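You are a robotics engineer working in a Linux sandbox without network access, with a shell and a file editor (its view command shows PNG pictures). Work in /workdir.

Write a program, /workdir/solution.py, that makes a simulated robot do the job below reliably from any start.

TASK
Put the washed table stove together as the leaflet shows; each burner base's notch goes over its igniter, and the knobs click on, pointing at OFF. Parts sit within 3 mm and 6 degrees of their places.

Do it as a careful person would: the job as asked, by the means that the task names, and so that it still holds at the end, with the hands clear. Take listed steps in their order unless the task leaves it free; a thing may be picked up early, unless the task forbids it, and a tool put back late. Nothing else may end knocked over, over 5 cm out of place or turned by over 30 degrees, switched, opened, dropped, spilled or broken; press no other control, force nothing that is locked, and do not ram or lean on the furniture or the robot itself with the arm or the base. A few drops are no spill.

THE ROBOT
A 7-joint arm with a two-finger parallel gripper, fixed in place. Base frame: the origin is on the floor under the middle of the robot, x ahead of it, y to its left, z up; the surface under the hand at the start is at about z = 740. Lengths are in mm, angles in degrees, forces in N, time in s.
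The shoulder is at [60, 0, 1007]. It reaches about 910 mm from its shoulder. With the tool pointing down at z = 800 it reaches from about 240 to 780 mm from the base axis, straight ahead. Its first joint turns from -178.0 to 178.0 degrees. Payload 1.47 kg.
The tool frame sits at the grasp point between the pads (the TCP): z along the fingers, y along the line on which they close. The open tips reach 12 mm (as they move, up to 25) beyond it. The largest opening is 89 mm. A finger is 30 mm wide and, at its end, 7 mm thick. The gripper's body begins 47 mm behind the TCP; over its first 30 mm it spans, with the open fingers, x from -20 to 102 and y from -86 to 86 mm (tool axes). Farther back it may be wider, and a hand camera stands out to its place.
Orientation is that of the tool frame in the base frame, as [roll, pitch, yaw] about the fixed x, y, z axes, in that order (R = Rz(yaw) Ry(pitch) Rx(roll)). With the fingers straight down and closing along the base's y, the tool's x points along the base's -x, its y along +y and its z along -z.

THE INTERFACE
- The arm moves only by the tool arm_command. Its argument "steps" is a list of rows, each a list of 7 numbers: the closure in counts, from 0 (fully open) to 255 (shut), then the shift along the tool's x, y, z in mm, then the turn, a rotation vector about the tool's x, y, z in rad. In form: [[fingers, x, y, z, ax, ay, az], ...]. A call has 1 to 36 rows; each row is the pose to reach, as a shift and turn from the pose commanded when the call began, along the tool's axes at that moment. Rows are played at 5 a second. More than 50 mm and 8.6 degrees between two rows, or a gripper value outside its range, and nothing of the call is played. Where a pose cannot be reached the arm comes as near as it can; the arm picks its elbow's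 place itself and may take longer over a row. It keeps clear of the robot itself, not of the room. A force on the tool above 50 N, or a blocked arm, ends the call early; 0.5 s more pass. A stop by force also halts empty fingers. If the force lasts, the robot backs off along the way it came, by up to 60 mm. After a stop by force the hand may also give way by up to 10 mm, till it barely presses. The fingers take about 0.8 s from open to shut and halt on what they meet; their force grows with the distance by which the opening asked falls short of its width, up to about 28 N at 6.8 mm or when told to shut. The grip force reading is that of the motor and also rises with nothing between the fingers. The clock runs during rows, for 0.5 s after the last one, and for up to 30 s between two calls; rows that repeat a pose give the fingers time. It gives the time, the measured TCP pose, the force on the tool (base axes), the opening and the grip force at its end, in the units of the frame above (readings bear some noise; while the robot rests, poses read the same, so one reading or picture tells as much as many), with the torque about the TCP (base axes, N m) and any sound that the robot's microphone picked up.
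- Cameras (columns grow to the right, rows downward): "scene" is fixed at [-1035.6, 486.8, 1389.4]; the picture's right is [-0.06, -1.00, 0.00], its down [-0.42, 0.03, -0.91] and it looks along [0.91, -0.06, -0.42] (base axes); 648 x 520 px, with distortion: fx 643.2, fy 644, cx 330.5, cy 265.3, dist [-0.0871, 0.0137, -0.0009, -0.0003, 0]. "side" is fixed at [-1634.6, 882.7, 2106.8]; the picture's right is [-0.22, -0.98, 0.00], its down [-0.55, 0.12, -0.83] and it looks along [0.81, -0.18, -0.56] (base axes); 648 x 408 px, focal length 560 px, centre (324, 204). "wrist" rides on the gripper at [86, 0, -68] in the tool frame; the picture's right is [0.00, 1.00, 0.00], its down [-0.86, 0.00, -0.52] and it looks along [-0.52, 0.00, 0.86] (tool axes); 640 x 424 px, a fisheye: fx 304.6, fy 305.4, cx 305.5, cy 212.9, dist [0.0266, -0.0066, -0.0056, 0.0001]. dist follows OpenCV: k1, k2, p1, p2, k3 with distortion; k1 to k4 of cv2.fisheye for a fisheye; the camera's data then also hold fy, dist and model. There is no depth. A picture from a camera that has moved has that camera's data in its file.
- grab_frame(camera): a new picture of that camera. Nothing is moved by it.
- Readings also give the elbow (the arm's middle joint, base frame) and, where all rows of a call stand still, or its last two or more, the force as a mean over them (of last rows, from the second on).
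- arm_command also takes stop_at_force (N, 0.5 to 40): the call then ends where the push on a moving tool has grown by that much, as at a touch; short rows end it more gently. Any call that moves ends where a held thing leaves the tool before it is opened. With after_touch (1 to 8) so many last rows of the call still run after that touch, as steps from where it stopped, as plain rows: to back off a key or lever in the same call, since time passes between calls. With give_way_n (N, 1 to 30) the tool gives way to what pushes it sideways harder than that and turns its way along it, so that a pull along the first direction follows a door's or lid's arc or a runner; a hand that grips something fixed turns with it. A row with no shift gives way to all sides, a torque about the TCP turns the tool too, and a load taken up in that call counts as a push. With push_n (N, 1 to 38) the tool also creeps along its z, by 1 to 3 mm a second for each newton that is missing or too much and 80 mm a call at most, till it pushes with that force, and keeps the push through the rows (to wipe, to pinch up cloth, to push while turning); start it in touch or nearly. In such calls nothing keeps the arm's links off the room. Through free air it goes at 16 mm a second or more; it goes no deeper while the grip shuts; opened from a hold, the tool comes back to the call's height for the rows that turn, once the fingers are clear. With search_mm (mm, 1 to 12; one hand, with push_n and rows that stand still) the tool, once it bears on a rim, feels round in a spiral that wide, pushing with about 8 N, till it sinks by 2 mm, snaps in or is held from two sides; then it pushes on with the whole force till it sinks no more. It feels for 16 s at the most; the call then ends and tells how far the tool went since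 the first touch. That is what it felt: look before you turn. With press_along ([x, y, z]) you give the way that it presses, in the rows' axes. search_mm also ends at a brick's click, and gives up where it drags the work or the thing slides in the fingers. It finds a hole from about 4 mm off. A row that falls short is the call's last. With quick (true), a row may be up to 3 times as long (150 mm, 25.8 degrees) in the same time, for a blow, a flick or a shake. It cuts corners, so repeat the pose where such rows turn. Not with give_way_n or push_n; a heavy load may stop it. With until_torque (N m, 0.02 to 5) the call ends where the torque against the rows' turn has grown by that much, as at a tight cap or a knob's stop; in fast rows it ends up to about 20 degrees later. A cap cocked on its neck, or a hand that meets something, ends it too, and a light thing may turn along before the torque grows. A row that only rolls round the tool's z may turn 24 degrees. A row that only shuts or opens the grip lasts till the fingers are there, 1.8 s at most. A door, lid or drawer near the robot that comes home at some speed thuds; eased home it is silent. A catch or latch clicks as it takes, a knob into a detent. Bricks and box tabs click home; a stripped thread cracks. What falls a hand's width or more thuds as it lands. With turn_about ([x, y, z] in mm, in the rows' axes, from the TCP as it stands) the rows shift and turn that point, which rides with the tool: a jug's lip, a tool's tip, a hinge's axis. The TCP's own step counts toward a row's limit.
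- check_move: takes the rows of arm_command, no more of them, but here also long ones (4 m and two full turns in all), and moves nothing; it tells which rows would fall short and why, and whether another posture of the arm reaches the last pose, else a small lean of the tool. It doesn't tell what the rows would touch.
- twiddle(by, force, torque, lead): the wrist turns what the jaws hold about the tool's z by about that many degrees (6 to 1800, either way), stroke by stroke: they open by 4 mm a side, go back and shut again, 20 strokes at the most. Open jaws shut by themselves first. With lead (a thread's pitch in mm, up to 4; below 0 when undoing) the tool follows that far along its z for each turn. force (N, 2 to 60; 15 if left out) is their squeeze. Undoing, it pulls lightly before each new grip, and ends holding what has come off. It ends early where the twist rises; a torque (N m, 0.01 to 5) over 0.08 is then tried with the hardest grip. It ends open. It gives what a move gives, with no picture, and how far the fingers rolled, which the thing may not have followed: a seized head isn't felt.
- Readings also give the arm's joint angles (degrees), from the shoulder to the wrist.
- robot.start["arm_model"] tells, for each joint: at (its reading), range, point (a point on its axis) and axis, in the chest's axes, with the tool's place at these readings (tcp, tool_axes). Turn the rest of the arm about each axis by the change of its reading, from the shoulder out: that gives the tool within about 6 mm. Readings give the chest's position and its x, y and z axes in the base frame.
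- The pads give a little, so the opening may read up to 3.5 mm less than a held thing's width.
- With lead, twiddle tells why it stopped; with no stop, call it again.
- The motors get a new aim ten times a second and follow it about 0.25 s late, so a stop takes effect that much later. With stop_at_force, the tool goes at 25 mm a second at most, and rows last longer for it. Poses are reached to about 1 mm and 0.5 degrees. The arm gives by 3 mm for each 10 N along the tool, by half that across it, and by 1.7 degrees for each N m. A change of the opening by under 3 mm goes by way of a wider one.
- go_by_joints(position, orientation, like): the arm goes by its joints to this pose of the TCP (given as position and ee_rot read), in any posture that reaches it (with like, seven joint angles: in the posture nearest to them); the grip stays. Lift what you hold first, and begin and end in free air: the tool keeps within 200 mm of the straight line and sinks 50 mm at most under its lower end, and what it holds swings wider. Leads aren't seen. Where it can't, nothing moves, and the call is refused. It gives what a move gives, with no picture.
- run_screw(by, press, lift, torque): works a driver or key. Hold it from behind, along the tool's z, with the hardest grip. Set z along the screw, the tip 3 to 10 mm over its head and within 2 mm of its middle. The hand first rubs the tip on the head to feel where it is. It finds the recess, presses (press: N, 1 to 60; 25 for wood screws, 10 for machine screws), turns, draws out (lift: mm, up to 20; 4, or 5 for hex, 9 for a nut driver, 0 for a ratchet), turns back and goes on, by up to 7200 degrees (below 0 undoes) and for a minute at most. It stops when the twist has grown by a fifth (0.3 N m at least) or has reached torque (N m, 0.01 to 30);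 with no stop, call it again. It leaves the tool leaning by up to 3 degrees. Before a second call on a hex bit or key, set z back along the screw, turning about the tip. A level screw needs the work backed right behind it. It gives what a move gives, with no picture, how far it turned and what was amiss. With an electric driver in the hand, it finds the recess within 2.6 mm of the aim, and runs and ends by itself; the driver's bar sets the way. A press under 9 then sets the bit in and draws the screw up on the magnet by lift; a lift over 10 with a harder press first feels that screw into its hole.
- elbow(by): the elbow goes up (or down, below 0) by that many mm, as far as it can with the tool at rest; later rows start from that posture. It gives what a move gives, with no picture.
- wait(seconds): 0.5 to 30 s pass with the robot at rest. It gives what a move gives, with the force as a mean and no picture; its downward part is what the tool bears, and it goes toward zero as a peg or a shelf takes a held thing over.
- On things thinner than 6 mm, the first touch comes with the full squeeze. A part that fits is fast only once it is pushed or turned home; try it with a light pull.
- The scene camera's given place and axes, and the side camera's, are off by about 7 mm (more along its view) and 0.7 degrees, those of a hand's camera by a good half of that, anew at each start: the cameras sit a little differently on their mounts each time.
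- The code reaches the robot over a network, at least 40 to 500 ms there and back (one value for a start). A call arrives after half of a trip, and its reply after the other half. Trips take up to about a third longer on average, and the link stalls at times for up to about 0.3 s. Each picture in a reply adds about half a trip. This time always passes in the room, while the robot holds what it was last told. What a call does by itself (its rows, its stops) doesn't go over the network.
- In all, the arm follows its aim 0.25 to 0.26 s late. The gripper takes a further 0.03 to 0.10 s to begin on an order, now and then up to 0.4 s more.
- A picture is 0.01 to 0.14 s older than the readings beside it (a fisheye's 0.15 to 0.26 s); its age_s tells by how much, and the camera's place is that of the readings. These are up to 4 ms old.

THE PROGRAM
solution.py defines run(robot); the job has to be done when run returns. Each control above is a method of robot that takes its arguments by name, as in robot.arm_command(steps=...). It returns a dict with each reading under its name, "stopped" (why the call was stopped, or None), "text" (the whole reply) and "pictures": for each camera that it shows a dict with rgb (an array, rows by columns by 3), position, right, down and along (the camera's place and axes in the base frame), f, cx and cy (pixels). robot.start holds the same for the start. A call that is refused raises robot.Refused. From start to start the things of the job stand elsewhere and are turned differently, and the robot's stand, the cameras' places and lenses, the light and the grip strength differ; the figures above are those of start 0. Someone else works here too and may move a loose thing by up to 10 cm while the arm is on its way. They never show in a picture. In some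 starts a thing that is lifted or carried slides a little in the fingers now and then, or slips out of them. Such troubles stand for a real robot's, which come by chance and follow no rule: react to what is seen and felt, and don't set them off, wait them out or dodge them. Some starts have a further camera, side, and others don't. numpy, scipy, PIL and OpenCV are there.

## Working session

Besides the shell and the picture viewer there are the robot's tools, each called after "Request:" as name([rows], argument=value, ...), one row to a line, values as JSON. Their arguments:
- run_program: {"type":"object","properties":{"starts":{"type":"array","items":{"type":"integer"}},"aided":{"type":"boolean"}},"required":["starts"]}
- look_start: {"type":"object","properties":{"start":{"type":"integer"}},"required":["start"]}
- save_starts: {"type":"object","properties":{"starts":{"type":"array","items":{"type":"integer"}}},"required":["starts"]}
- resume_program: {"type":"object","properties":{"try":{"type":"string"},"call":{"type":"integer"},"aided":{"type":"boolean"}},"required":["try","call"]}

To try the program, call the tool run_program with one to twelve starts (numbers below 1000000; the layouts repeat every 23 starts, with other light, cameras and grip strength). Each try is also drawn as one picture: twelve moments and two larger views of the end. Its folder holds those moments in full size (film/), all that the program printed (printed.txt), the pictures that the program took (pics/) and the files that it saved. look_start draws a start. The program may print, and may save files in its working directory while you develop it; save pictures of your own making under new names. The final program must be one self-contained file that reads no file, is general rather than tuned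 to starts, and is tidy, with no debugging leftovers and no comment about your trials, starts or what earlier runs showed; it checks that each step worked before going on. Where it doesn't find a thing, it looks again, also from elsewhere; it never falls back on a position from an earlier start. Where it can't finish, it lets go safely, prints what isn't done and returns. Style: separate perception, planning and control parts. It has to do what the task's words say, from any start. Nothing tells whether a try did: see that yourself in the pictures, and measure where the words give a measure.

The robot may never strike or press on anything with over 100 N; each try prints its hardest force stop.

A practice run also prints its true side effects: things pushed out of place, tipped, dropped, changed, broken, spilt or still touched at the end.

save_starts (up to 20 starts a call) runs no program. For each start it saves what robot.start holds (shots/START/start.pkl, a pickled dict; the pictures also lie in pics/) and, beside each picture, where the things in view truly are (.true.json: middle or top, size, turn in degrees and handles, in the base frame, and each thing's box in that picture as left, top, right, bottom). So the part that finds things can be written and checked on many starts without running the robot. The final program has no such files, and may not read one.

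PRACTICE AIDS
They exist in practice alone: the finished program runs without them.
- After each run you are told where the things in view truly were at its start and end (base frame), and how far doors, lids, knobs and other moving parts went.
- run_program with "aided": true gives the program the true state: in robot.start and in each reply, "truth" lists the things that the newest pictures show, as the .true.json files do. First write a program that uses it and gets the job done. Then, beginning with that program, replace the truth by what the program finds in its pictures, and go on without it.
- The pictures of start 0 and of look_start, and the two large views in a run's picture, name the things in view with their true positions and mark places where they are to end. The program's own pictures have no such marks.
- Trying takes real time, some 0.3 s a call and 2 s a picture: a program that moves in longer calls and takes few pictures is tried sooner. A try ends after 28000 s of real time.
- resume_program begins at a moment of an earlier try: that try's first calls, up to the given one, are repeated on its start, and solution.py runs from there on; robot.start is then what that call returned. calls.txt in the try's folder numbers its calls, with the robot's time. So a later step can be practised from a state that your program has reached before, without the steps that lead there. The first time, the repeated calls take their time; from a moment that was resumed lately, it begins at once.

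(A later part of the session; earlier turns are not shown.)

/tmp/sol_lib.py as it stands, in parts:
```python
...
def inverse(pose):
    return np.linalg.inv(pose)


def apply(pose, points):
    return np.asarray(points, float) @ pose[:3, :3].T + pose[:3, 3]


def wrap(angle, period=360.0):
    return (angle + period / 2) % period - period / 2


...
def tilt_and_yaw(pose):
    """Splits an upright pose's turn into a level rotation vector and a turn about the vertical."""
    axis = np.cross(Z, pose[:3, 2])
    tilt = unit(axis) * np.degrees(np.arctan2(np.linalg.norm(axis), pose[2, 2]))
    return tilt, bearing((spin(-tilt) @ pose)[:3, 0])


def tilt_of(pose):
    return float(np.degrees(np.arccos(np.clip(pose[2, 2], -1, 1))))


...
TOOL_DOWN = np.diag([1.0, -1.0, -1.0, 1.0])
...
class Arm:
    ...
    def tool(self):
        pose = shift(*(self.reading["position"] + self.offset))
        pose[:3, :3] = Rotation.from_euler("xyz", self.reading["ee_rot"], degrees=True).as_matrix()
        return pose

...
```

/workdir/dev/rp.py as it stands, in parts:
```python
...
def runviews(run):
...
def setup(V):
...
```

View /workdir/pics/show.png

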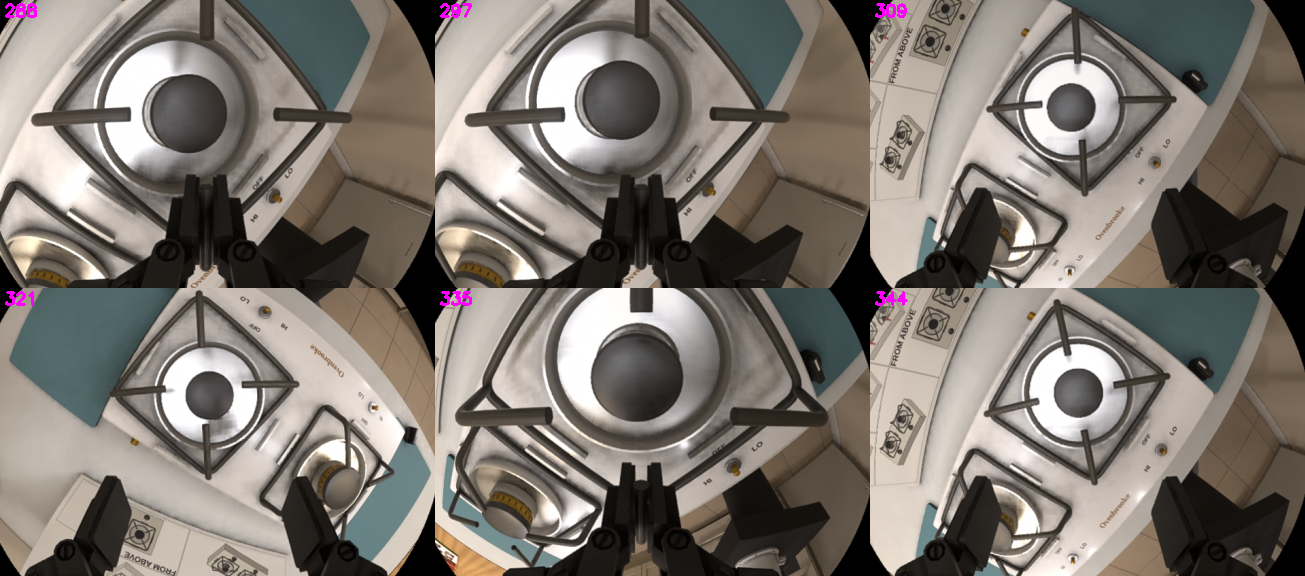

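Request:
run_program(starts=[437,438,439,440,441,442,443,444,445,446,447,448])

```text
start 437: the program ran to its end; ended at 494 s after 280 calls; force stops 0; side effects: none; picture: runs/035_start437/film.png
truly, at the start (base frame, mm): table stove middle [297.0, 466.0, 783.0], turned -45.0 degrees; drip pan middle [-122.0, 671.0, 755.0], turned -167.0 degrees; large burner base middle [22.0, 627.0, 756.0], turned -156.0 degrees; large flame ring middle [136.0, 667.0, 754.0], turned -44.0 degrees; large burner cap middle [195.0, 727.0, 755.0], turned -44.0 degrees; wire grate middle [60.0, 792.0, 773.0], turned -44.0 degrees; drip pan middle [494.0, 127.0, 755.0], turned 51.0 degrees; small burner base middle [447.0, 244.0, 756.0], turned -22.0 degrees; small flame ring middle [656.0, 383.0, 746.0], turned -93.0 degrees; small burner cap middle [528.0, 283.0, 755.0], turned -135.0 degrees; wire grate middle [632.0, 223.0, 773.0], turned -47.0 degrees; gas knob middle [78.0, 446.0, 752.0], turned -161.0 degrees; gas knob middle [388.0, 189.0, 760.0], turned -77.0 degrees; table stove leaflet middle [536.0, 663.0, 873.0], turned -39.0 degrees; small burner board middle [545.0, 204.0, 744.0], turned -47.0 degrees
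truly, at the end (base frame, mm): table stove middle [297.0, 466.0, 783.0], turned -45.0 degrees; drip pan middle [240.0, 549.0, 813.0], turned 164.0 degrees; large burner base middle [240.0, 549.0, 820.0], turned -45.0 degrees; large flame ring middle [240.0, 549.0, 829.0], turned -89.0 degrees; large burner cap middle [240.0, 549.0, 836.0], turned -59.0 degrees; wire grate middle [241.0, 549.0, 831.0], turned -45.0 degrees; drip pan middle [379.0, 410.0, 813.0], turned 81.0 degrees; small burner base middle [379.0, 410.0, 820.0], turned -46.0 degrees; small flame ring middle [379.0, 410.0, 829.0], turned -78.0 degrees; small burner cap middle [379.0, 411.0, 836.0], turned -60.0 degrees; wire grate middle [379.0, 410.0, 831.0], turned 45.0 degrees; gas knob middle [156.0, 464.0, 821.0], turned -46.0 degrees; gas knob middle [294.0, 325.0, 821.0], turned -45.0 degrees; table stove leaflet middle [536.0, 663.0, 873.0], turned -39.0 degrees; large burner board middle [39.0, 706.0, 744.0], turned -44.0 degrees; small burner board middle [545.0, 204.0, 744.0], turned -47.0 degrees
The stove is put together.

start 438: the program ran to its end; ended at 569 s after 293 calls; force stops 0; side effects: none; picture: runs/035_start438/film.png
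truly, at the start (base frame, mm): table stove middle [367.0, 396.0, 783.0], turned -45.0 degrees; drip pan middle [-10.0, 564.0, 755.0], turned 48.0 degrees; large burner base middle [146.0, 536.0, 756.0], turned -69.0 degrees; large flame ring middle [205.0, 597.0, 754.0], turned -44.0 degrees; large burner cap middle [264.0, 657.0, 755.0], turned -44.0 degrees; wire grate middle [130.0, 722.0, 773.0], turned -44.0 degrees; drip pan middle [551.0, 13.0, 755.0], turned -120.0 degrees; small burner base middle [512.0, 166.0, 756.0], turned -20.0 degrees; small flame ring middle [600.0, 276.0, 754.0], turned 97.0 degrees; small burner cap middle [726.0, 345.0, 747.0], turned 45.0 degrees; wire grate middle [787.0, 148.0, 771.0], turned -71.0 degrees; gas knob middle [73.0, 472.0, 760.0], turned 142.0 degrees; gas knob middle [291.0, 230.0, 752.0], turned -74.0 degrees; large burner board middle [109.0, 636.0, 744.0], turned -44.0 degrees; table stove leaflet middle [593.0, 609.0, 873.0], turned -32.0 degrees
truly, at the end (base frame, mm): table stove middle [367.0, 396.0, 783.0], turned -45.0 degrees; drip pan middle [311.0, 479.0, 813.0], turned 18.0 degrees; large burner base middle [311.0, 477.0, 820.0], turned -45.0 degrees; large flame ring middle [310.0, 478.0, 829.0], turned -91.0 degrees; large burner cap middle [311.0, 478.0, 836.0], turned -59.0 degrees; wire grate middle [311.0, 478.0, 831.0], turned -45.0 degrees; drip pan middle [450.0, 339.0, 813.0], turned -91.0 degrees; small burner base middle [450.0, 340.0, 820.0], turned -45.0 degrees; small flame ring middle [450.0, 340.0, 829.0], turned 157.0 degrees; small burner cap middle [449.0, 340.0, 836.0], turned 60.0 degrees; wire grate middle [451.0, 340.0, 831.0], turned -45.0 degrees; gas knob middle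 [226.0, 393.0, 821.0], turned -45.0 degrees; gas knob middle [365.0, 255.0, 821.0], turned -46.0 degrees; table stove leaflet middle [593.0, 609.0, 873.0], turned -32.0 degrees; large burner board middle [109.0, 636.0, 744.0], turned -44.0 degrees; small burner board middle [612.0, 129.0, 744.0], turned -45.0 degrees
Trouble with the left large burner base: the fingers did not close on it.
The stove is put together.

start 439: the program ran to its end; ended at 546 s after 277 calls; force stops 0; side effects: none; picture: runs/035_start439/film.png
truly, at the start (base frame, mm): table stove middle [283.0, 452.0, 783.0], turned -46.0 degrees; drip pan middle [-96.0, 660.0, 755.0], turned -178.0 degrees; large burner base middle [33.0, 594.0, 756.0], turned 21.0 degrees; large flame ring middle [139.0, 675.0, 754.0], turned -45.0 degrees; large burner cap middle [198.0, 734.0, 755.0], turned -45.0 degrees; wire grate middle [64.0, 800.0, 773.0], turned -45.0 degrees; drip pan middle [608.0, 88.0, 755.0], turned -10.0 degrees; small burner base middle [461.0, 255.0, 756.0], turned 108.0 degrees; small flame ring middle [619.0, 418.0, 746.0], turned 74.0 degrees; small burner cap middle [564.0, 368.0, 755.0], turned -45.0 degrees; wire grate middle [678.0, 281.0, 773.0], turned 143.0 degrees; gas knob middle [-34.0, 549.0, 757.0], turned 169.0 degrees; gas knob middle [408.0, 102.0, 757.0], turned 140.0 degrees; small burner board middle [544.0, 212.0, 744.0], turned -45.0 degrees
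truly, at the end (base frame, mm): table stove middle [283.0, 452.0, 783.0], turned -46.0 degrees; drip pan middle [228.0, 537.0, 813.0], turned 150.0 degrees; large burner base middle [228.0, 536.0, 820.0], turned -46.0 degrees; large flame ring middle [229.0, 537.0, 829.0], turned -77.0 degrees; large burner cap middle [228.0, 536.0, 836.0], turned -46.0 degrees; wire grate middle [228.0, 536.0, 831.0], turned -46.0 degrees; drip pan middle [363.0, 394.0, 813.0], turned 33.0 degrees; small burner base middle [364.0, 395.0, 820.0], turned -50.0 degrees; small flame ring middle [364.0, 394.0, 829.0], turned -138.0 degrees; small burner cap middle [363.0, 394.0, 836.0], turned -31.0 degrees; wire grate middle [362.0, 395.0, 831.0], turned -136.0 degrees; gas knob middle [141.0, 453.0, 821.0], turned -46.0 degrees; gas knob middle [277.0, 311.0, 821.0], turned -46.0 degrees; table stove leaflet middle [488.0, 657.0, 873.0], turned -45.0 degrees; large burner board middle [43.0, 715.0, 744.0], turned -45.0 degrees; small burner board middle [545.0, 212.0, 744.0], turned -45.0 degrees
The stove is put together.

start 440: the program ran to its end; ended at 602 s after 309 calls; force stops 0; side effects: none; picture: runs/035_start440/film.png
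truly, at the start (base frame, mm): table stove middle [289.0, 461.0, 783.0], turned -44.0 degrees; drip pan middle [-91.0, 670.0, 755.0], turned -102.0 degrees; large burner base middle [78.0, 614.0, 756.0], turned -70.0 degrees; large flame ring middle [139.0, 675.0, 754.0], turned -45.0 degrees; large burner cap middle [198.0, 734.0, 755.0], turned -45.0 degrees; wire grate middle [64.0, 800.0, 773.0], turned -45.0 degrees; drip pan middle [506.0, 117.0, 755.0], turned -45.0 degrees; small burner base middle [445.0, 248.0, 756.0], turned -20.0 degrees; small flame ring middle [540.0, 279.0, 754.0], turned -73.0 degrees; small burner cap middle [611.0, 361.0, 755.0], turned 123.0 degrees; wire grate middle [677.0, 201.0, 773.0], turned -60.0 degrees; gas knob middle [-13.0, 553.0, 760.0], turned -136.0 degrees; gas knob middle [371.0, 198.0, 760.0], turned -142.0 degrees; large burner board middle [42.0, 714.0, 744.0], turned -45.0 degrees
truly, at the end (base frame, mm): table stove middle [289.0, 461.0, 783.0], turned -44.0 degrees; drip pan middle [232.0, 543.0, 813.0], turned -129.0 degrees; large burner base middle [232.0, 543.0, 820.0], turned -45.0 degrees; large flame ring middle [233.0, 544.0, 829.0], turned -88.0 degrees; large burner cap middle [232.0, 544.0, 836.0], turned -55.0 degrees; wire grate middle [231.0, 543.0, 831.0], turned -44.0 degrees; drip pan middle [372.0, 407.0, 813.0], turned -14.0 degrees; small burner base middle [372.0, 406.0, 820.0], turned -44.0 degrees; small flame ring middle [372.0, 406.0, 829.0], turned -27.0 degrees; small burner cap middle [372.0, 406.0, 836.0], turned 139.0 degrees; wire grate middle [373.0, 406.0, 831.0], turned 46.0 degrees; gas knob middle [148.0, 457.0, 821.0], turned -44.0 degrees; gas knob middle [288.0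, 320.0, 821.0], turned -44.0 degrees; table stove leaflet middle [540.0, 662.0, 873.0], turned -53.0 degrees; large burner board middle [42.0, 714.0, 744.0], turned -45.0 degrees; small burner board middle [544.0, 212.0, 744.0], turned -45.0 degrees
Trouble with the left drip pan: it has slipped out.
Trouble with the right drip pan: it has slipped out.
The stove is put together.

start 441: the program ran to its end; ended at 709 s after 298 calls; force stops 0; side effects: none; picture: runs/035_start441/film.png
truly, at the start (base frame, mm): table stove middle [539.0, 170.0, 783.0], turned -90.0 degrees; drip pan middle [441.0, 565.0, 755.0], turned -90.0 degrees; large burner base middle [490.0, 429.0, 756.0], turned -115.0 degrees; large flame ring middle [575.0, 429.0, 754.0], turned -90.0 degrees; large burner cap middle [659.0, 429.0, 755.0], turned -90.0 degrees; wire grate middle [611.0, 570.0, 773.0], turned -90.0 degrees; drip pan middle [391.0, -227.0, 755.0], turned 58.0 degrees; small burner base middle [512.0, -103.0, 756.0], turned 92.0 degrees; small flame ring middle [368.0, 79.0, 746.0], turned 73.0 degrees; small burner cap middle [659.0, -89.0, 755.0], turned -90.0 degrees; wire grate middle [684.0, -253.0, 772.0], turned 151.0 degrees; gas knob middle [376.0, 458.0, 760.0], turned -122.0 degrees; gas knob middle [360.0, -42.0, 752.0], turned -128.0 degrees; small burner board middle [535.0, -185.0, 744.0], turned -90.0 degrees
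truly, at the end (base frame, mm): table stove middle [539.0, 170.0, 783.0], turned -90.0 degrees; drip pan middle [558.0, 267.0, 813.0], turned -120.0 degrees; large burner base middle [558.0, 268.0, 820.0], turned -90.0 degrees; large flame ring middle [559.0, 269.0, 829.0], turned -136.0 degrees; large burner cap middle [559.0, 268.0, 836.0], turned -105.0 degrees; wire grate middle [558.0, 269.0, 831.0], turned -90.0 degrees; drip pan middle [559.0, 72.0, 813.0], turned 105.0 degrees; small burner base middle [558.0, 72.0, 820.0], turned -89.0 degrees; small flame ring middle [558.0, 73.0, 829.0], turned -92.0 degrees; small burner cap middle [557.0, 72.0, 836.0], turned -46.0 degrees; wire grate middle [558.0, 72.0, 831.0], turned 180.0 degrees; gas knob middle [438.0, 268.0, 821.0], turned -90.0 degrees; gas knob middle [438.0, 72.0, 821.0], turned -90.0 degrees; table stove leaflet middle [835.0, 120.0, 873.0], turned -84.0 degrees; large burner board middle [535.0, 525.0, 744.0], turned -90.0 degrees; small burner board middle [535.0, -185.0, 744.0], turned -90.0 degrees
Trouble with the left wire grate: the arm fell short of its aim.
The stove is put together.

start 442: the program ran to its end; ended at 604 s after 291 calls; force stops 0; side effects: none; picture: runs/035_start442/film.png
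truly, at the start (base frame, mm): table stove middle [367.0, 396.0, 783.0], turned -45.0 degrees; drip pan middle [-19.0, 583.0, 755.0], turned -144.0 degrees; large burner base middle [131.0, 555.0, 756.0], turned -148.0 degrees; large flame ring middle [209.0, 604.0, 754.0], turned -45.0 degrees; large burner cap middle [269.0, 663.0, 755.0], turned -45.0 degrees; wire grate middle [135.0, 729.0, 773.0], turned -45.0 degrees; drip pan middle [645.0, 67.0, 755.0], turned -31.0 degrees; small burner base middle [527.0, 161.0, 756.0], turned 66.0 degrees; small flame ring middle [304.0, 214.0, 746.0], turned 131.0 degrees; small burner cap middle [624.0, 292.0, 755.0], turned -43.0 degrees; wire grate middle [752.0, 257.0, 771.0], turned -135.0 degrees; gas knob middle [42.0, 488.0, 760.0], turned 128.0 degrees; gas knob middle [486.0, 65.0, 760.0], turned -81.0 degrees; small burner board middle [611.0, 136.0, 744.0], turned -43.0 degrees
truly, at the end (base frame, mm): table stove middle [367.0, 396.0, 783.0], turned -45.0 degrees; drip pan middle [310.0, 478.0, 813.0], turned -175.0 degrees; large burner base middle [310.0, 477.0, 820.0], turned -45.0 degrees; large flame ring middle [311.0, 478.0, 829.0], turned -91.0 degrees; large burner cap middle [311.0, 478.0, 836.0], turned -87.0 degrees; wire grate middle [312.0, 478.0, 831.0], turned -45.0 degrees; drip pan middle [449.0, 339.0, 813.0], turned -1.0 degrees; small burner base middle [450.0, 340.0, 820.0], turned -45.0 degrees; small flame ring middle [450.0, 340.0, 829.0], turned 101.0 degrees; small burner cap middle [450.0, 340.0, 836.0], turned 3.0 degrees; wire grate middle [449.0, 339.0, 831.0], turned -135.0 degrees; gas knob middle [226.0, 393.0, 821.0], turned -45.0 degrees; gas knob middle [365.0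, 255.0, 821.0], turned -45.0 degrees; table stove leaflet middle [596.0, 589.0, 873.0], turned -43.0 degrees; small burner board middle [611.0, 136.0, 744.0], turned -43.0 degrees; large burner board middle [113.0, 643.0, 744.0], turned -45.0 degrees
Trouble with the left large burner cap: it was not seen again where it had been.
The stove is put together.

start 443: the program ran to its end; ended at 637 s after 279 calls; force stops 0; side effects: none; picture: runs/035_start443/film.png
truly, at the start (base frame, mm): table stove middle [358.0, 383.0, 783.0], turned -44.0 degrees; drip pan middle [-11.0, 586.0, 755.0], turned 97.0 degrees; large burner base middle [149.0, 544.0, 756.0], turned -70.0 degrees; large flame ring middle [209.0, 604.0, 754.0], turned -45.0 degrees; large burner cap middle [269.0, 663.0, 755.0], turned -45.0 degrees; wire grate middle [135.0, 729.0, 773.0], turned -45.0 degrees; drip pan middle [574.0, 18.0, 755.0], turned 50.0 degrees; small burner base middle [513.0, 174.0, 756.0], turned -20.0 degrees; small flame ring middle [605.0, 208.0, 754.0], turned -9.0 degrees; small burner cap middle [644.0, 264.0, 755.0], turned 46.0 degrees; wire grate middle [770.0, 118.0, 772.0], turned -116.0 degrees; gas knob middle [59.0, 479.0, 760.0], turned 155.0 degrees; gas knob middle [457.0, 117.0, 760.0], turned -75.0 degrees; small burner board middle [613.0, 138.0, 744.0], turned -45.0 degrees; table stove leaflet middle [611.0, 587.0, 873.0], turned -39.0 degrees
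truly, at the end (base frame, mm): table stove middle [358.0, 383.0, 783.0], turned -44.0 degrees; drip pan middle [300.0, 465.0, 813.0], turned 68.0 degrees; large burner base middle [300.0, 465.0, 820.0], turned -44.0 degrees; large flame ring middle [301.0, 466.0, 829.0], turned -89.0 degrees; large burner cap middle [301.0, 465.0, 836.0], turned -59.0 degrees; wire grate middle [300.0, 465.0, 831.0], turned -44.0 degrees; drip pan middle [442.0, 328.0, 813.0], turned 81.0 degrees; small burner base middle [441.0, 329.0, 820.0], turned -44.0 degrees; small flame ring middle [442.0, 328.0, 829.0], turned 7.0 degrees; small burner cap middle [441.0, 328.0, 836.0], turned 63.0 degrees; wire grate middle [442.0, 329.0, 831.0], turned -134.0 degrees; gas knob middle [217.0, 379.0, 821.0], turned -44.0 degrees; gas knob middle [358.0, 242.0, 821.0], turned -45.0 degrees; table stove leaflet middle [611.0, 587.0, 873.0], turned -39.0 degrees; small burner board middle [613.0, 138.0, 744.0], turned -45.0 degrees; large burner board middle [113.0, 643.0, 744.0], turned -45.0 degrees
The stove is put together.

start 444: the program ran to its end; ended at 627 s after 301 calls; force stops 0; side effects: none; picture: runs/035_start444/film.png
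truly, at the start (base frame, mm): table stove middle [539.0, 170.0, 783.0], turned -90.0 degrees; drip pan middle [396.0, 594.0, 755.0], turned 1.0 degrees; large burner base middle [490.0, 429.0, 756.0], turned -115.0 degrees; large flame ring middle [575.0, 429.0, 754.0], turned -90.0 degrees; large burner cap middle [659.0, 429.0, 755.0], turned -90.0 degrees; wire grate middle [611.0, 570.0, 773.0], turned -90.0 degrees; drip pan middle [425.0, -246.0, 755.0], turned -173.0 degrees; small burner base middle [525.0, -85.0, 756.0], turned -156.0 degrees; small flame ring middle [348.0, 164.0, 746.0], turned -45.0 degrees; small burner cap middle [760.0, -135.0, 747.0], turned 51.0 degrees; wire grate middle [602.0, -315.0, 773.0], turned 18.0 degrees; gas knob middle [355.0, 429.0, 752.0], turned -31.0 degrees; gas knob middle [401.0, -132.0, 760.0], turned -16.0 degrees; table stove leaflet middle [849.0, 134.0, 873.0], turned -90.0 degrees; small burner board middle [525.0, -182.0, 744.0], turned -90.0 degrees
truly, at the end (base frame, mm): table stove middle [539.0, 170.0, 783.0], turned -90.0 degrees; drip pan middle [558.0, 267.0, 813.0], turned -30.0 degrees; large burner base middle [557.0, 268.0, 820.0], turned -91.0 degrees; large flame ring middle [559.0, 269.0, 829.0], turned -140.0 degrees; large burner cap middle [558.0, 269.0, 836.0], turned -105.0 degrees; wire grate middle [558.0, 269.0, 831.0], turned 179.0 degrees; drip pan middle [559.0, 72.0, 813.0], turned -128.0 degrees; small burner base middle [557.0, 72.0, 820.0], turned -90.0 degrees; small flame ring middle [557.0, 72.0, 829.0], turned -10.0 degrees; small burner cap middle [558.0, 72.0, 836.0], turned 155.0 degrees; wire grate middle [558.0, 72.0, 831.0], turned 90.0 degrees; gas knob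 middle [438.0, 268.0, 821.0], turned -90.0 degrees; gas knob middle [438.0, 72.0, 821.0], turned -90.0 degrees; table stove leaflet middle [849.0, 134.0, 873.0], turned -90.0 degrees; small burner board middle [525.0, -182.0, 744.0], turned -90.0 degrees; large burner board middle [535.0, 525.0, 744.0], turned -90.0 degrees
Trouble with the right small flame ring: the arm was stopped in row 8: the held thing left the tool; the commanded pose is now the measured one.
The stove is put together.

start 445: the program ran to its end; ended at 549 s after 283 calls; force stops 0; side effects: none; picture: runs/035_start445/film.png
truly, at the start (base frame, mm): table stove middle [431.0, -403.0, 783.0], turned -135.0 degrees; drip pan middle [658.0, -1.0, 755.0], turned -12.0 degrees; large burner base middle [579.0, -184.0, 756.0], turned -160.0 degrees; large flame ring middle [399.0, -184.0, 746.0], turned 108.0 degrees; large burner cap middle [699.0, -304.0, 755.0], turned -135.0 degrees; wire grate middle [764.0, -171.0, 773.0], turned -135.0 degrees; drip pan middle [51.0, -613.0, 755.0], turned 8.0 degrees; small burner base middle [213.0, -551.0, 756.0], turned -110.0 degrees; small flame ring middle [273.0, -611.0, 754.0], turned -135.0 degrees; small burner cap middle [332.0, -670.0, 755.0], turned -135.0 degrees; wire grate middle [203.0, -825.0, 770.0], turned -6.0 degrees; gas knob middle [518.0, -88.0, 760.0], turned 65.0 degrees; gas knob middle [187.0, -489.0, 760.0], turned -133.0 degrees; small burner board middle [177.0, -651.0, 744.0], turned -135.0 degrees
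truly, at the end (base frame, mm): table stove middle [431.0, -403.0, 783.0], turned -135.0 degrees; drip pan middle [514.0, -347.0, 813.0], turned -41.0 degrees; large burner base middle [513.0, -346.0, 820.0], turned -135.0 degrees; large flame ring middle [513.0, -346.0, 829.0], turned 138.0 degrees; large burner cap middle [514.0, -346.0, 836.0], turned -151.0 degrees; wire grate middle [514.0, -346.0, 831.0], turned -135.0 degrees; drip pan middle [374.0, -485.0, 813.0], turned 55.0 degrees; small burner base middle [375.0, -485.0, 820.0], turned -135.0 degrees; small flame ring middle [375.0, -485.0, 829.0], turned -75.0 degrees; small burner cap middle [374.0, -485.0, 836.0], turned -105.0 degrees; wire grate middle [375.0, -486.0, 831.0], turned -45.0 degrees; gas knob middle [428.0, -262.0, 821.0], turned -135.0 degrees; gas knob middle [290.0, -400.0, 821.0], turned -135.0 degrees; table stove leaflet middle [654.0, -617.0, 873.0], turned -127.0 degrees; large burner board middle [679.0, -149.0, 744.0], turned -135.0 degrees; small burner board middle [177.0, -651.0, 744.0], turned -135.0 degrees
The stove is put together.

start 446: the program ran to its end; ended at 529 s after 291 calls; force stops 0; side effects: none; picture: runs/035_start446/film.png
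truly, at the start (base frame, mm): table stove middle [367.0, 396.0, 783.0], turned -45.0 degrees; drip pan middle [-13.0, 570.0, 755.0], turned -17.0 degrees; large burner base middle [149.0, 544.0, 756.0], turned -70.0 degrees; large flame ring middle [209.0, 604.0, 754.0], turned -45.0 degrees; large burner cap middle [269.0, 663.0, 755.0], turned -45.0 degrees; wire grate middle [135.0, 729.0, 773.0], turned -45.0 degrees; drip pan middle [598.0, -37.0, 755.0], turned -73.0 degrees; small burner base middle [524.0, 196.0, 756.0], turned -20.0 degrees; small flame ring middle [706.0, 330.0, 746.0], turned -165.0 degrees; small burner cap middle [635.0, 297.0, 755.0], turned -45.0 degrees; wire grate middle [779.0, 158.0, 771.0], turned 168.0 degrees; gas knob middle [124.0, 392.0, 752.0], turned 75.0 degrees; gas knob middle [472.0, 93.0, 760.0], turned -16.0 degrees; small burner board middle [615.0, 141.0, 744.0], turned -45.0 degrees
truly, at the end (base frame, mm): table stove middle [367.0, 396.0, 783.0], turned -45.0 degrees; drip pan middle [310.0, 478.0, 813.0], turned -48.0 degrees; large burner base middle [311.0, 478.0, 820.0], turned -45.0 degrees; large flame ring middle [311.0, 479.0, 829.0], turned -90.0 degrees; large burner cap middle [311.0, 479.0, 836.0], turned -60.0 degrees; wire grate middle [310.0, 478.0, 831.0], turned -45.0 degrees; drip pan middle [450.0, 340.0, 813.0], turned -28.0 degrees; small burner base middle [449.0, 339.0, 820.0], turned -45.0 degrees; small flame ring middle [450.0, 340.0, 829.0], turned 180.0 degrees; small burner cap middle [449.0, 340.0, 836.0], turned -30.0 degrees; wire grate middle [450.0, 340.0, 831.0], turned 135.0 degrees; gas knob middle [226.0, 393.0, 821.0], turned -47.0 degrees; gas knob middle [365.0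, 255.0, 821.0], turned -46.0 degrees; table stove leaflet middle [572.0, 595.0, 873.0], turned -44.0 degrees; small burner board middle [615.0, 141.0, 744.0], turned -45.0 degrees; large burner board middle [113.0, 643.0, 744.0], turned -45.0 degrees
Trouble with the right small burner base: it was not seen again where it had been.
The stove is put together.

start 447: the program ran to its end; ended at 543 s after 298 calls; force stops 0; side effects: none; picture: runs/035_start447/film.png
truly, at the start (base frame, mm): table stove middle [539.0, 20.0, 783.0], turned -90.0 degrees; drip pan middle [397.0, 432.0, 755.0], turned 91.0 degrees; large burner base middle [450.0, 284.0, 756.0], turned 65.0 degrees; large flame ring middle [575.0, 279.0, 754.0], turned -90.0 degrees; large burner cap middle [659.0, 279.0, 755.0], turned -90.0 degrees; wire grate middle [611.0, 420.0, 773.0], turned -90.0 degrees; drip pan middle [410.0, -367.0, 755.0], turned -35.0 degrees; small burner base middle [482.0, -240.0, 756.0], turned -139.0 degrees; small flame ring middle [360.0, -107.0, 746.0], turned -89.0 degrees; small burner cap middle [763.0, -236.0, 747.0], turned -147.0 degrees; wire grate middle [645.0, -473.0, 771.0], turned -129.0 degrees; gas knob middle [359.0, 217.0, 752.0], turned -106.0 degrees; gas knob middle [380.0, -238.0, 760.0], turned -137.0 degrees; large burner board middle [535.0, 375.0, 744.0], turned -90.0 degrees
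truly, at the end (base frame, mm): table stove middle [539.0, 20.0, 783.0], turned -90.0 degrees; drip pan middle [558.0, 119.0, 813.0], turned 47.0 degrees; large burner base middle [558.0, 119.0, 820.0], turned -90.0 degrees; large flame ring middle [558.0, 119.0, 829.0], turned -150.0 degrees; large burner cap middle [557.0, 119.0, 836.0], turned -105.0 degrees; wire grate middle [557.0, 118.0, 831.0], turned -90.0 degrees; drip pan middle [559.0, -78.0, 813.0], turned -2.0 degrees; small burner base middle [557.0, -78.0, 820.0], turned -91.0 degrees; small flame ring middle [557.0, -78.0, 829.0], turned 76.0 degrees; small burner cap middle [557.0, -78.0, 836.0], turned -27.0 degrees; wire grate middle [558.0, -77.0, 831.0], turned -90.0 degrees; gas knob middle [438.0, 118.0, 821.0], turned -90.0 degrees; gas knob middle [438.0, -78.0, 821.0], turned -90.0 degrees; table stove leaflet middle [821.0, 26.0, 873.0], turned -87.0 degrees; large burner board middle [535.0, 375.0, 744.0], turned -90.0 degrees; small burner board middle [535.0, -335.0, 744.0], turned -90.0 degrees
Trouble with the right drip pan: it has slipped out.
The stove is put together.

start 448: the program ran to its end; ended at 631 s after 257 calls; force stops 0; side effects: hob ring small is still touched; picture: runs/035_start448/film.png
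truly, at the start (base frame, mm): table stove middle [332.0, 431.0, 783.0], turned -45.0 degrees; drip pan middle [-70.0, 627.0, 755.0], turned -154.0 degrees; large burner base middle [114.0, 579.0, 756.0], turned -70.0 degrees; large flame ring middle [174.0, 639.0, 754.0], turned -45.0 degrees; large burner cap middle [233.0, 699.0, 755.0], turned -45.0 degrees; wire grate middle [100.0, 764.0, 773.0], turned -45.0 degrees; drip pan middle [580.0, -4.0, 755.0], turned -19.0 degrees; small burner base middle [472.0, 164.0, 756.0], turned 152.0 degrees; small flame ring middle [295.0, 215.0, 746.0], turned 135.0 degrees; small burner cap middle [654.0, 395.0, 747.0], turned 129.0 degrees; wire grate middle [689.0, 211.0, 773.0], turned 15.0 degrees; gas knob middle [34.0, 472.0, 756.0], turned -41.0 degrees; gas knob middle [391.0, 124.0, 757.0], turned 19.0 degrees; small burner board middle [580.0, 177.0, 744.0], turned -45.0 degrees; table stove leaflet middle [523.0, 622.0, 873.0], turned -45.0 degrees
truly, at the end (base frame, mm): table stove middle [332.0, 431.0, 783.0], turned -45.0 degrees; drip pan middle [275.0, 514.0, 813.0], turned 176.0 degrees; large burner base middle [275.0, 514.0, 820.0], turned -45.0 degrees; large flame ring middle [275.0, 514.0, 829.0], turned -90.0 degrees; large burner cap middle [233.0, 699.0, 755.0], turned -45.0 degrees; wire grate middle [100.0, 764.0, 773.0], turned -45.0 degrees; drip pan middle [414.0, 375.0, 813.0], turned 27.0 degrees; small burner base middle [414.0, 375.0, 820.0], turned -45.0 degrees; small flame ring middle [150.0, 72.0, 66.0], turned -42.0 degrees; small burner cap middle [654.0, 395.0, 747.0], turned 129.0 degrees; wire grate middle [689.0, 211.0, 773.0], turned 15.0 degrees; gas knob middle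 [34.0, 472.0, 756.0], turned -41.0 degrees; gas knob middle [391.0, 124.0, 757.0], turned 19.0 degrees; table stove leaflet middle [523.0, 622.0, 873.0], turned -45.0 degrees; large burner board middle [78.0, 679.0, 744.0], turned -45.0 degrees; small burner board middle [580.0, 177.0, 744.0], turned -45.0 degrees
Trouble with the left large burner base: it was not seen again where it had been.
Trouble with the right small flame ring: the arm was stopped in row 9: the held thing left the tool; the commanded pose is now the measured one.
Giving up: the right small flame ring was not found.
Not done: the right small flame ring, the left large burner cap, the right small burner cap, the left wire grate, the right wire grate, the left gas knob, the right gas knob.
```

```bash
cd /workdir/dev && cat > t45.py <<'E'
from rp import *
V=runviews('035_start448'); sc,rest=setup(V)
print('ring at',apply(inverse(sc.stove),(295,215,746)),'end',apply(inverse(sc.stove),(150,72,66)))
for n in sorted(V):
    v=V[n]
    if 160<n<205:
        loc=apply(inverse(sc.stove),v.tool[:3,3])
        print(n,loc.round().astype(int).tolist(),round(wrap(tilt_and_yaw(v.tool@TOOL_DOWN)[1]-sc.back)),round(tilt_of(v.tool@TOOL_DOWN)),end=' | ')
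E
python3 t45.py; sed -n 146,172p ../runs/035_start448/calls.txt | tr '\n' ';'
```

```text
ring at [ 127.95 -198.24  -60.21] end [ 126.81 -401.93 -740.2 ]
163 [-98, -2, 62] 20 1 | 168 [-99, -1, 81] 20 0 | 170 [-77, -54, 76] 22 20 | 173 [155, -230, 13] 43 0 | 175 [128, -201, -1] -35 2 | 179 [128, -198, -40] -35 2 | 186 [100, -70, 151] 2 20 | 188 [59, -13, 125] 92 0 | 192 [140, -11, 125] -88 0 | 194 [167, -240, 152] 42 20 | 196 [86, -195, 125] 88 1 | 200 [168, -199, 124] -92 1 | 202 [-54, -54, 89] 20 20 | 204 [-67, -16, 97] 20 0 | 146 324.2 s arm_command;147 324.4 s grab_frame;148 325.9 s arm_command;149 328.5 s arm_command;150 329.8 s arm_command;151 331.8 s arm_command;152 333.6 s arm_command;153 333.8 s grab_frame;154 340.2 s arm_command;155 340.5 s grab_frame;156 348.6 s arm_command;157 350.4 s arm_command;158 350.6 s grab_frame;159 358.4 s arm_command;160 358.6 s grab_frame;161 363.6 s arm_command;162 363.8 s grab_frame;163 371.2 s arm_command;164 372.7 s arm_command;165 373.0 s grab_frame;166 379.7 s arm_command;167 379.9 s grab_frame;168 381.9 s arm_command;169 382.1 s grab_frame;170 384.1 s arm_command;171 384.4 s grab_frame;172 386.1 s arm_command;
```

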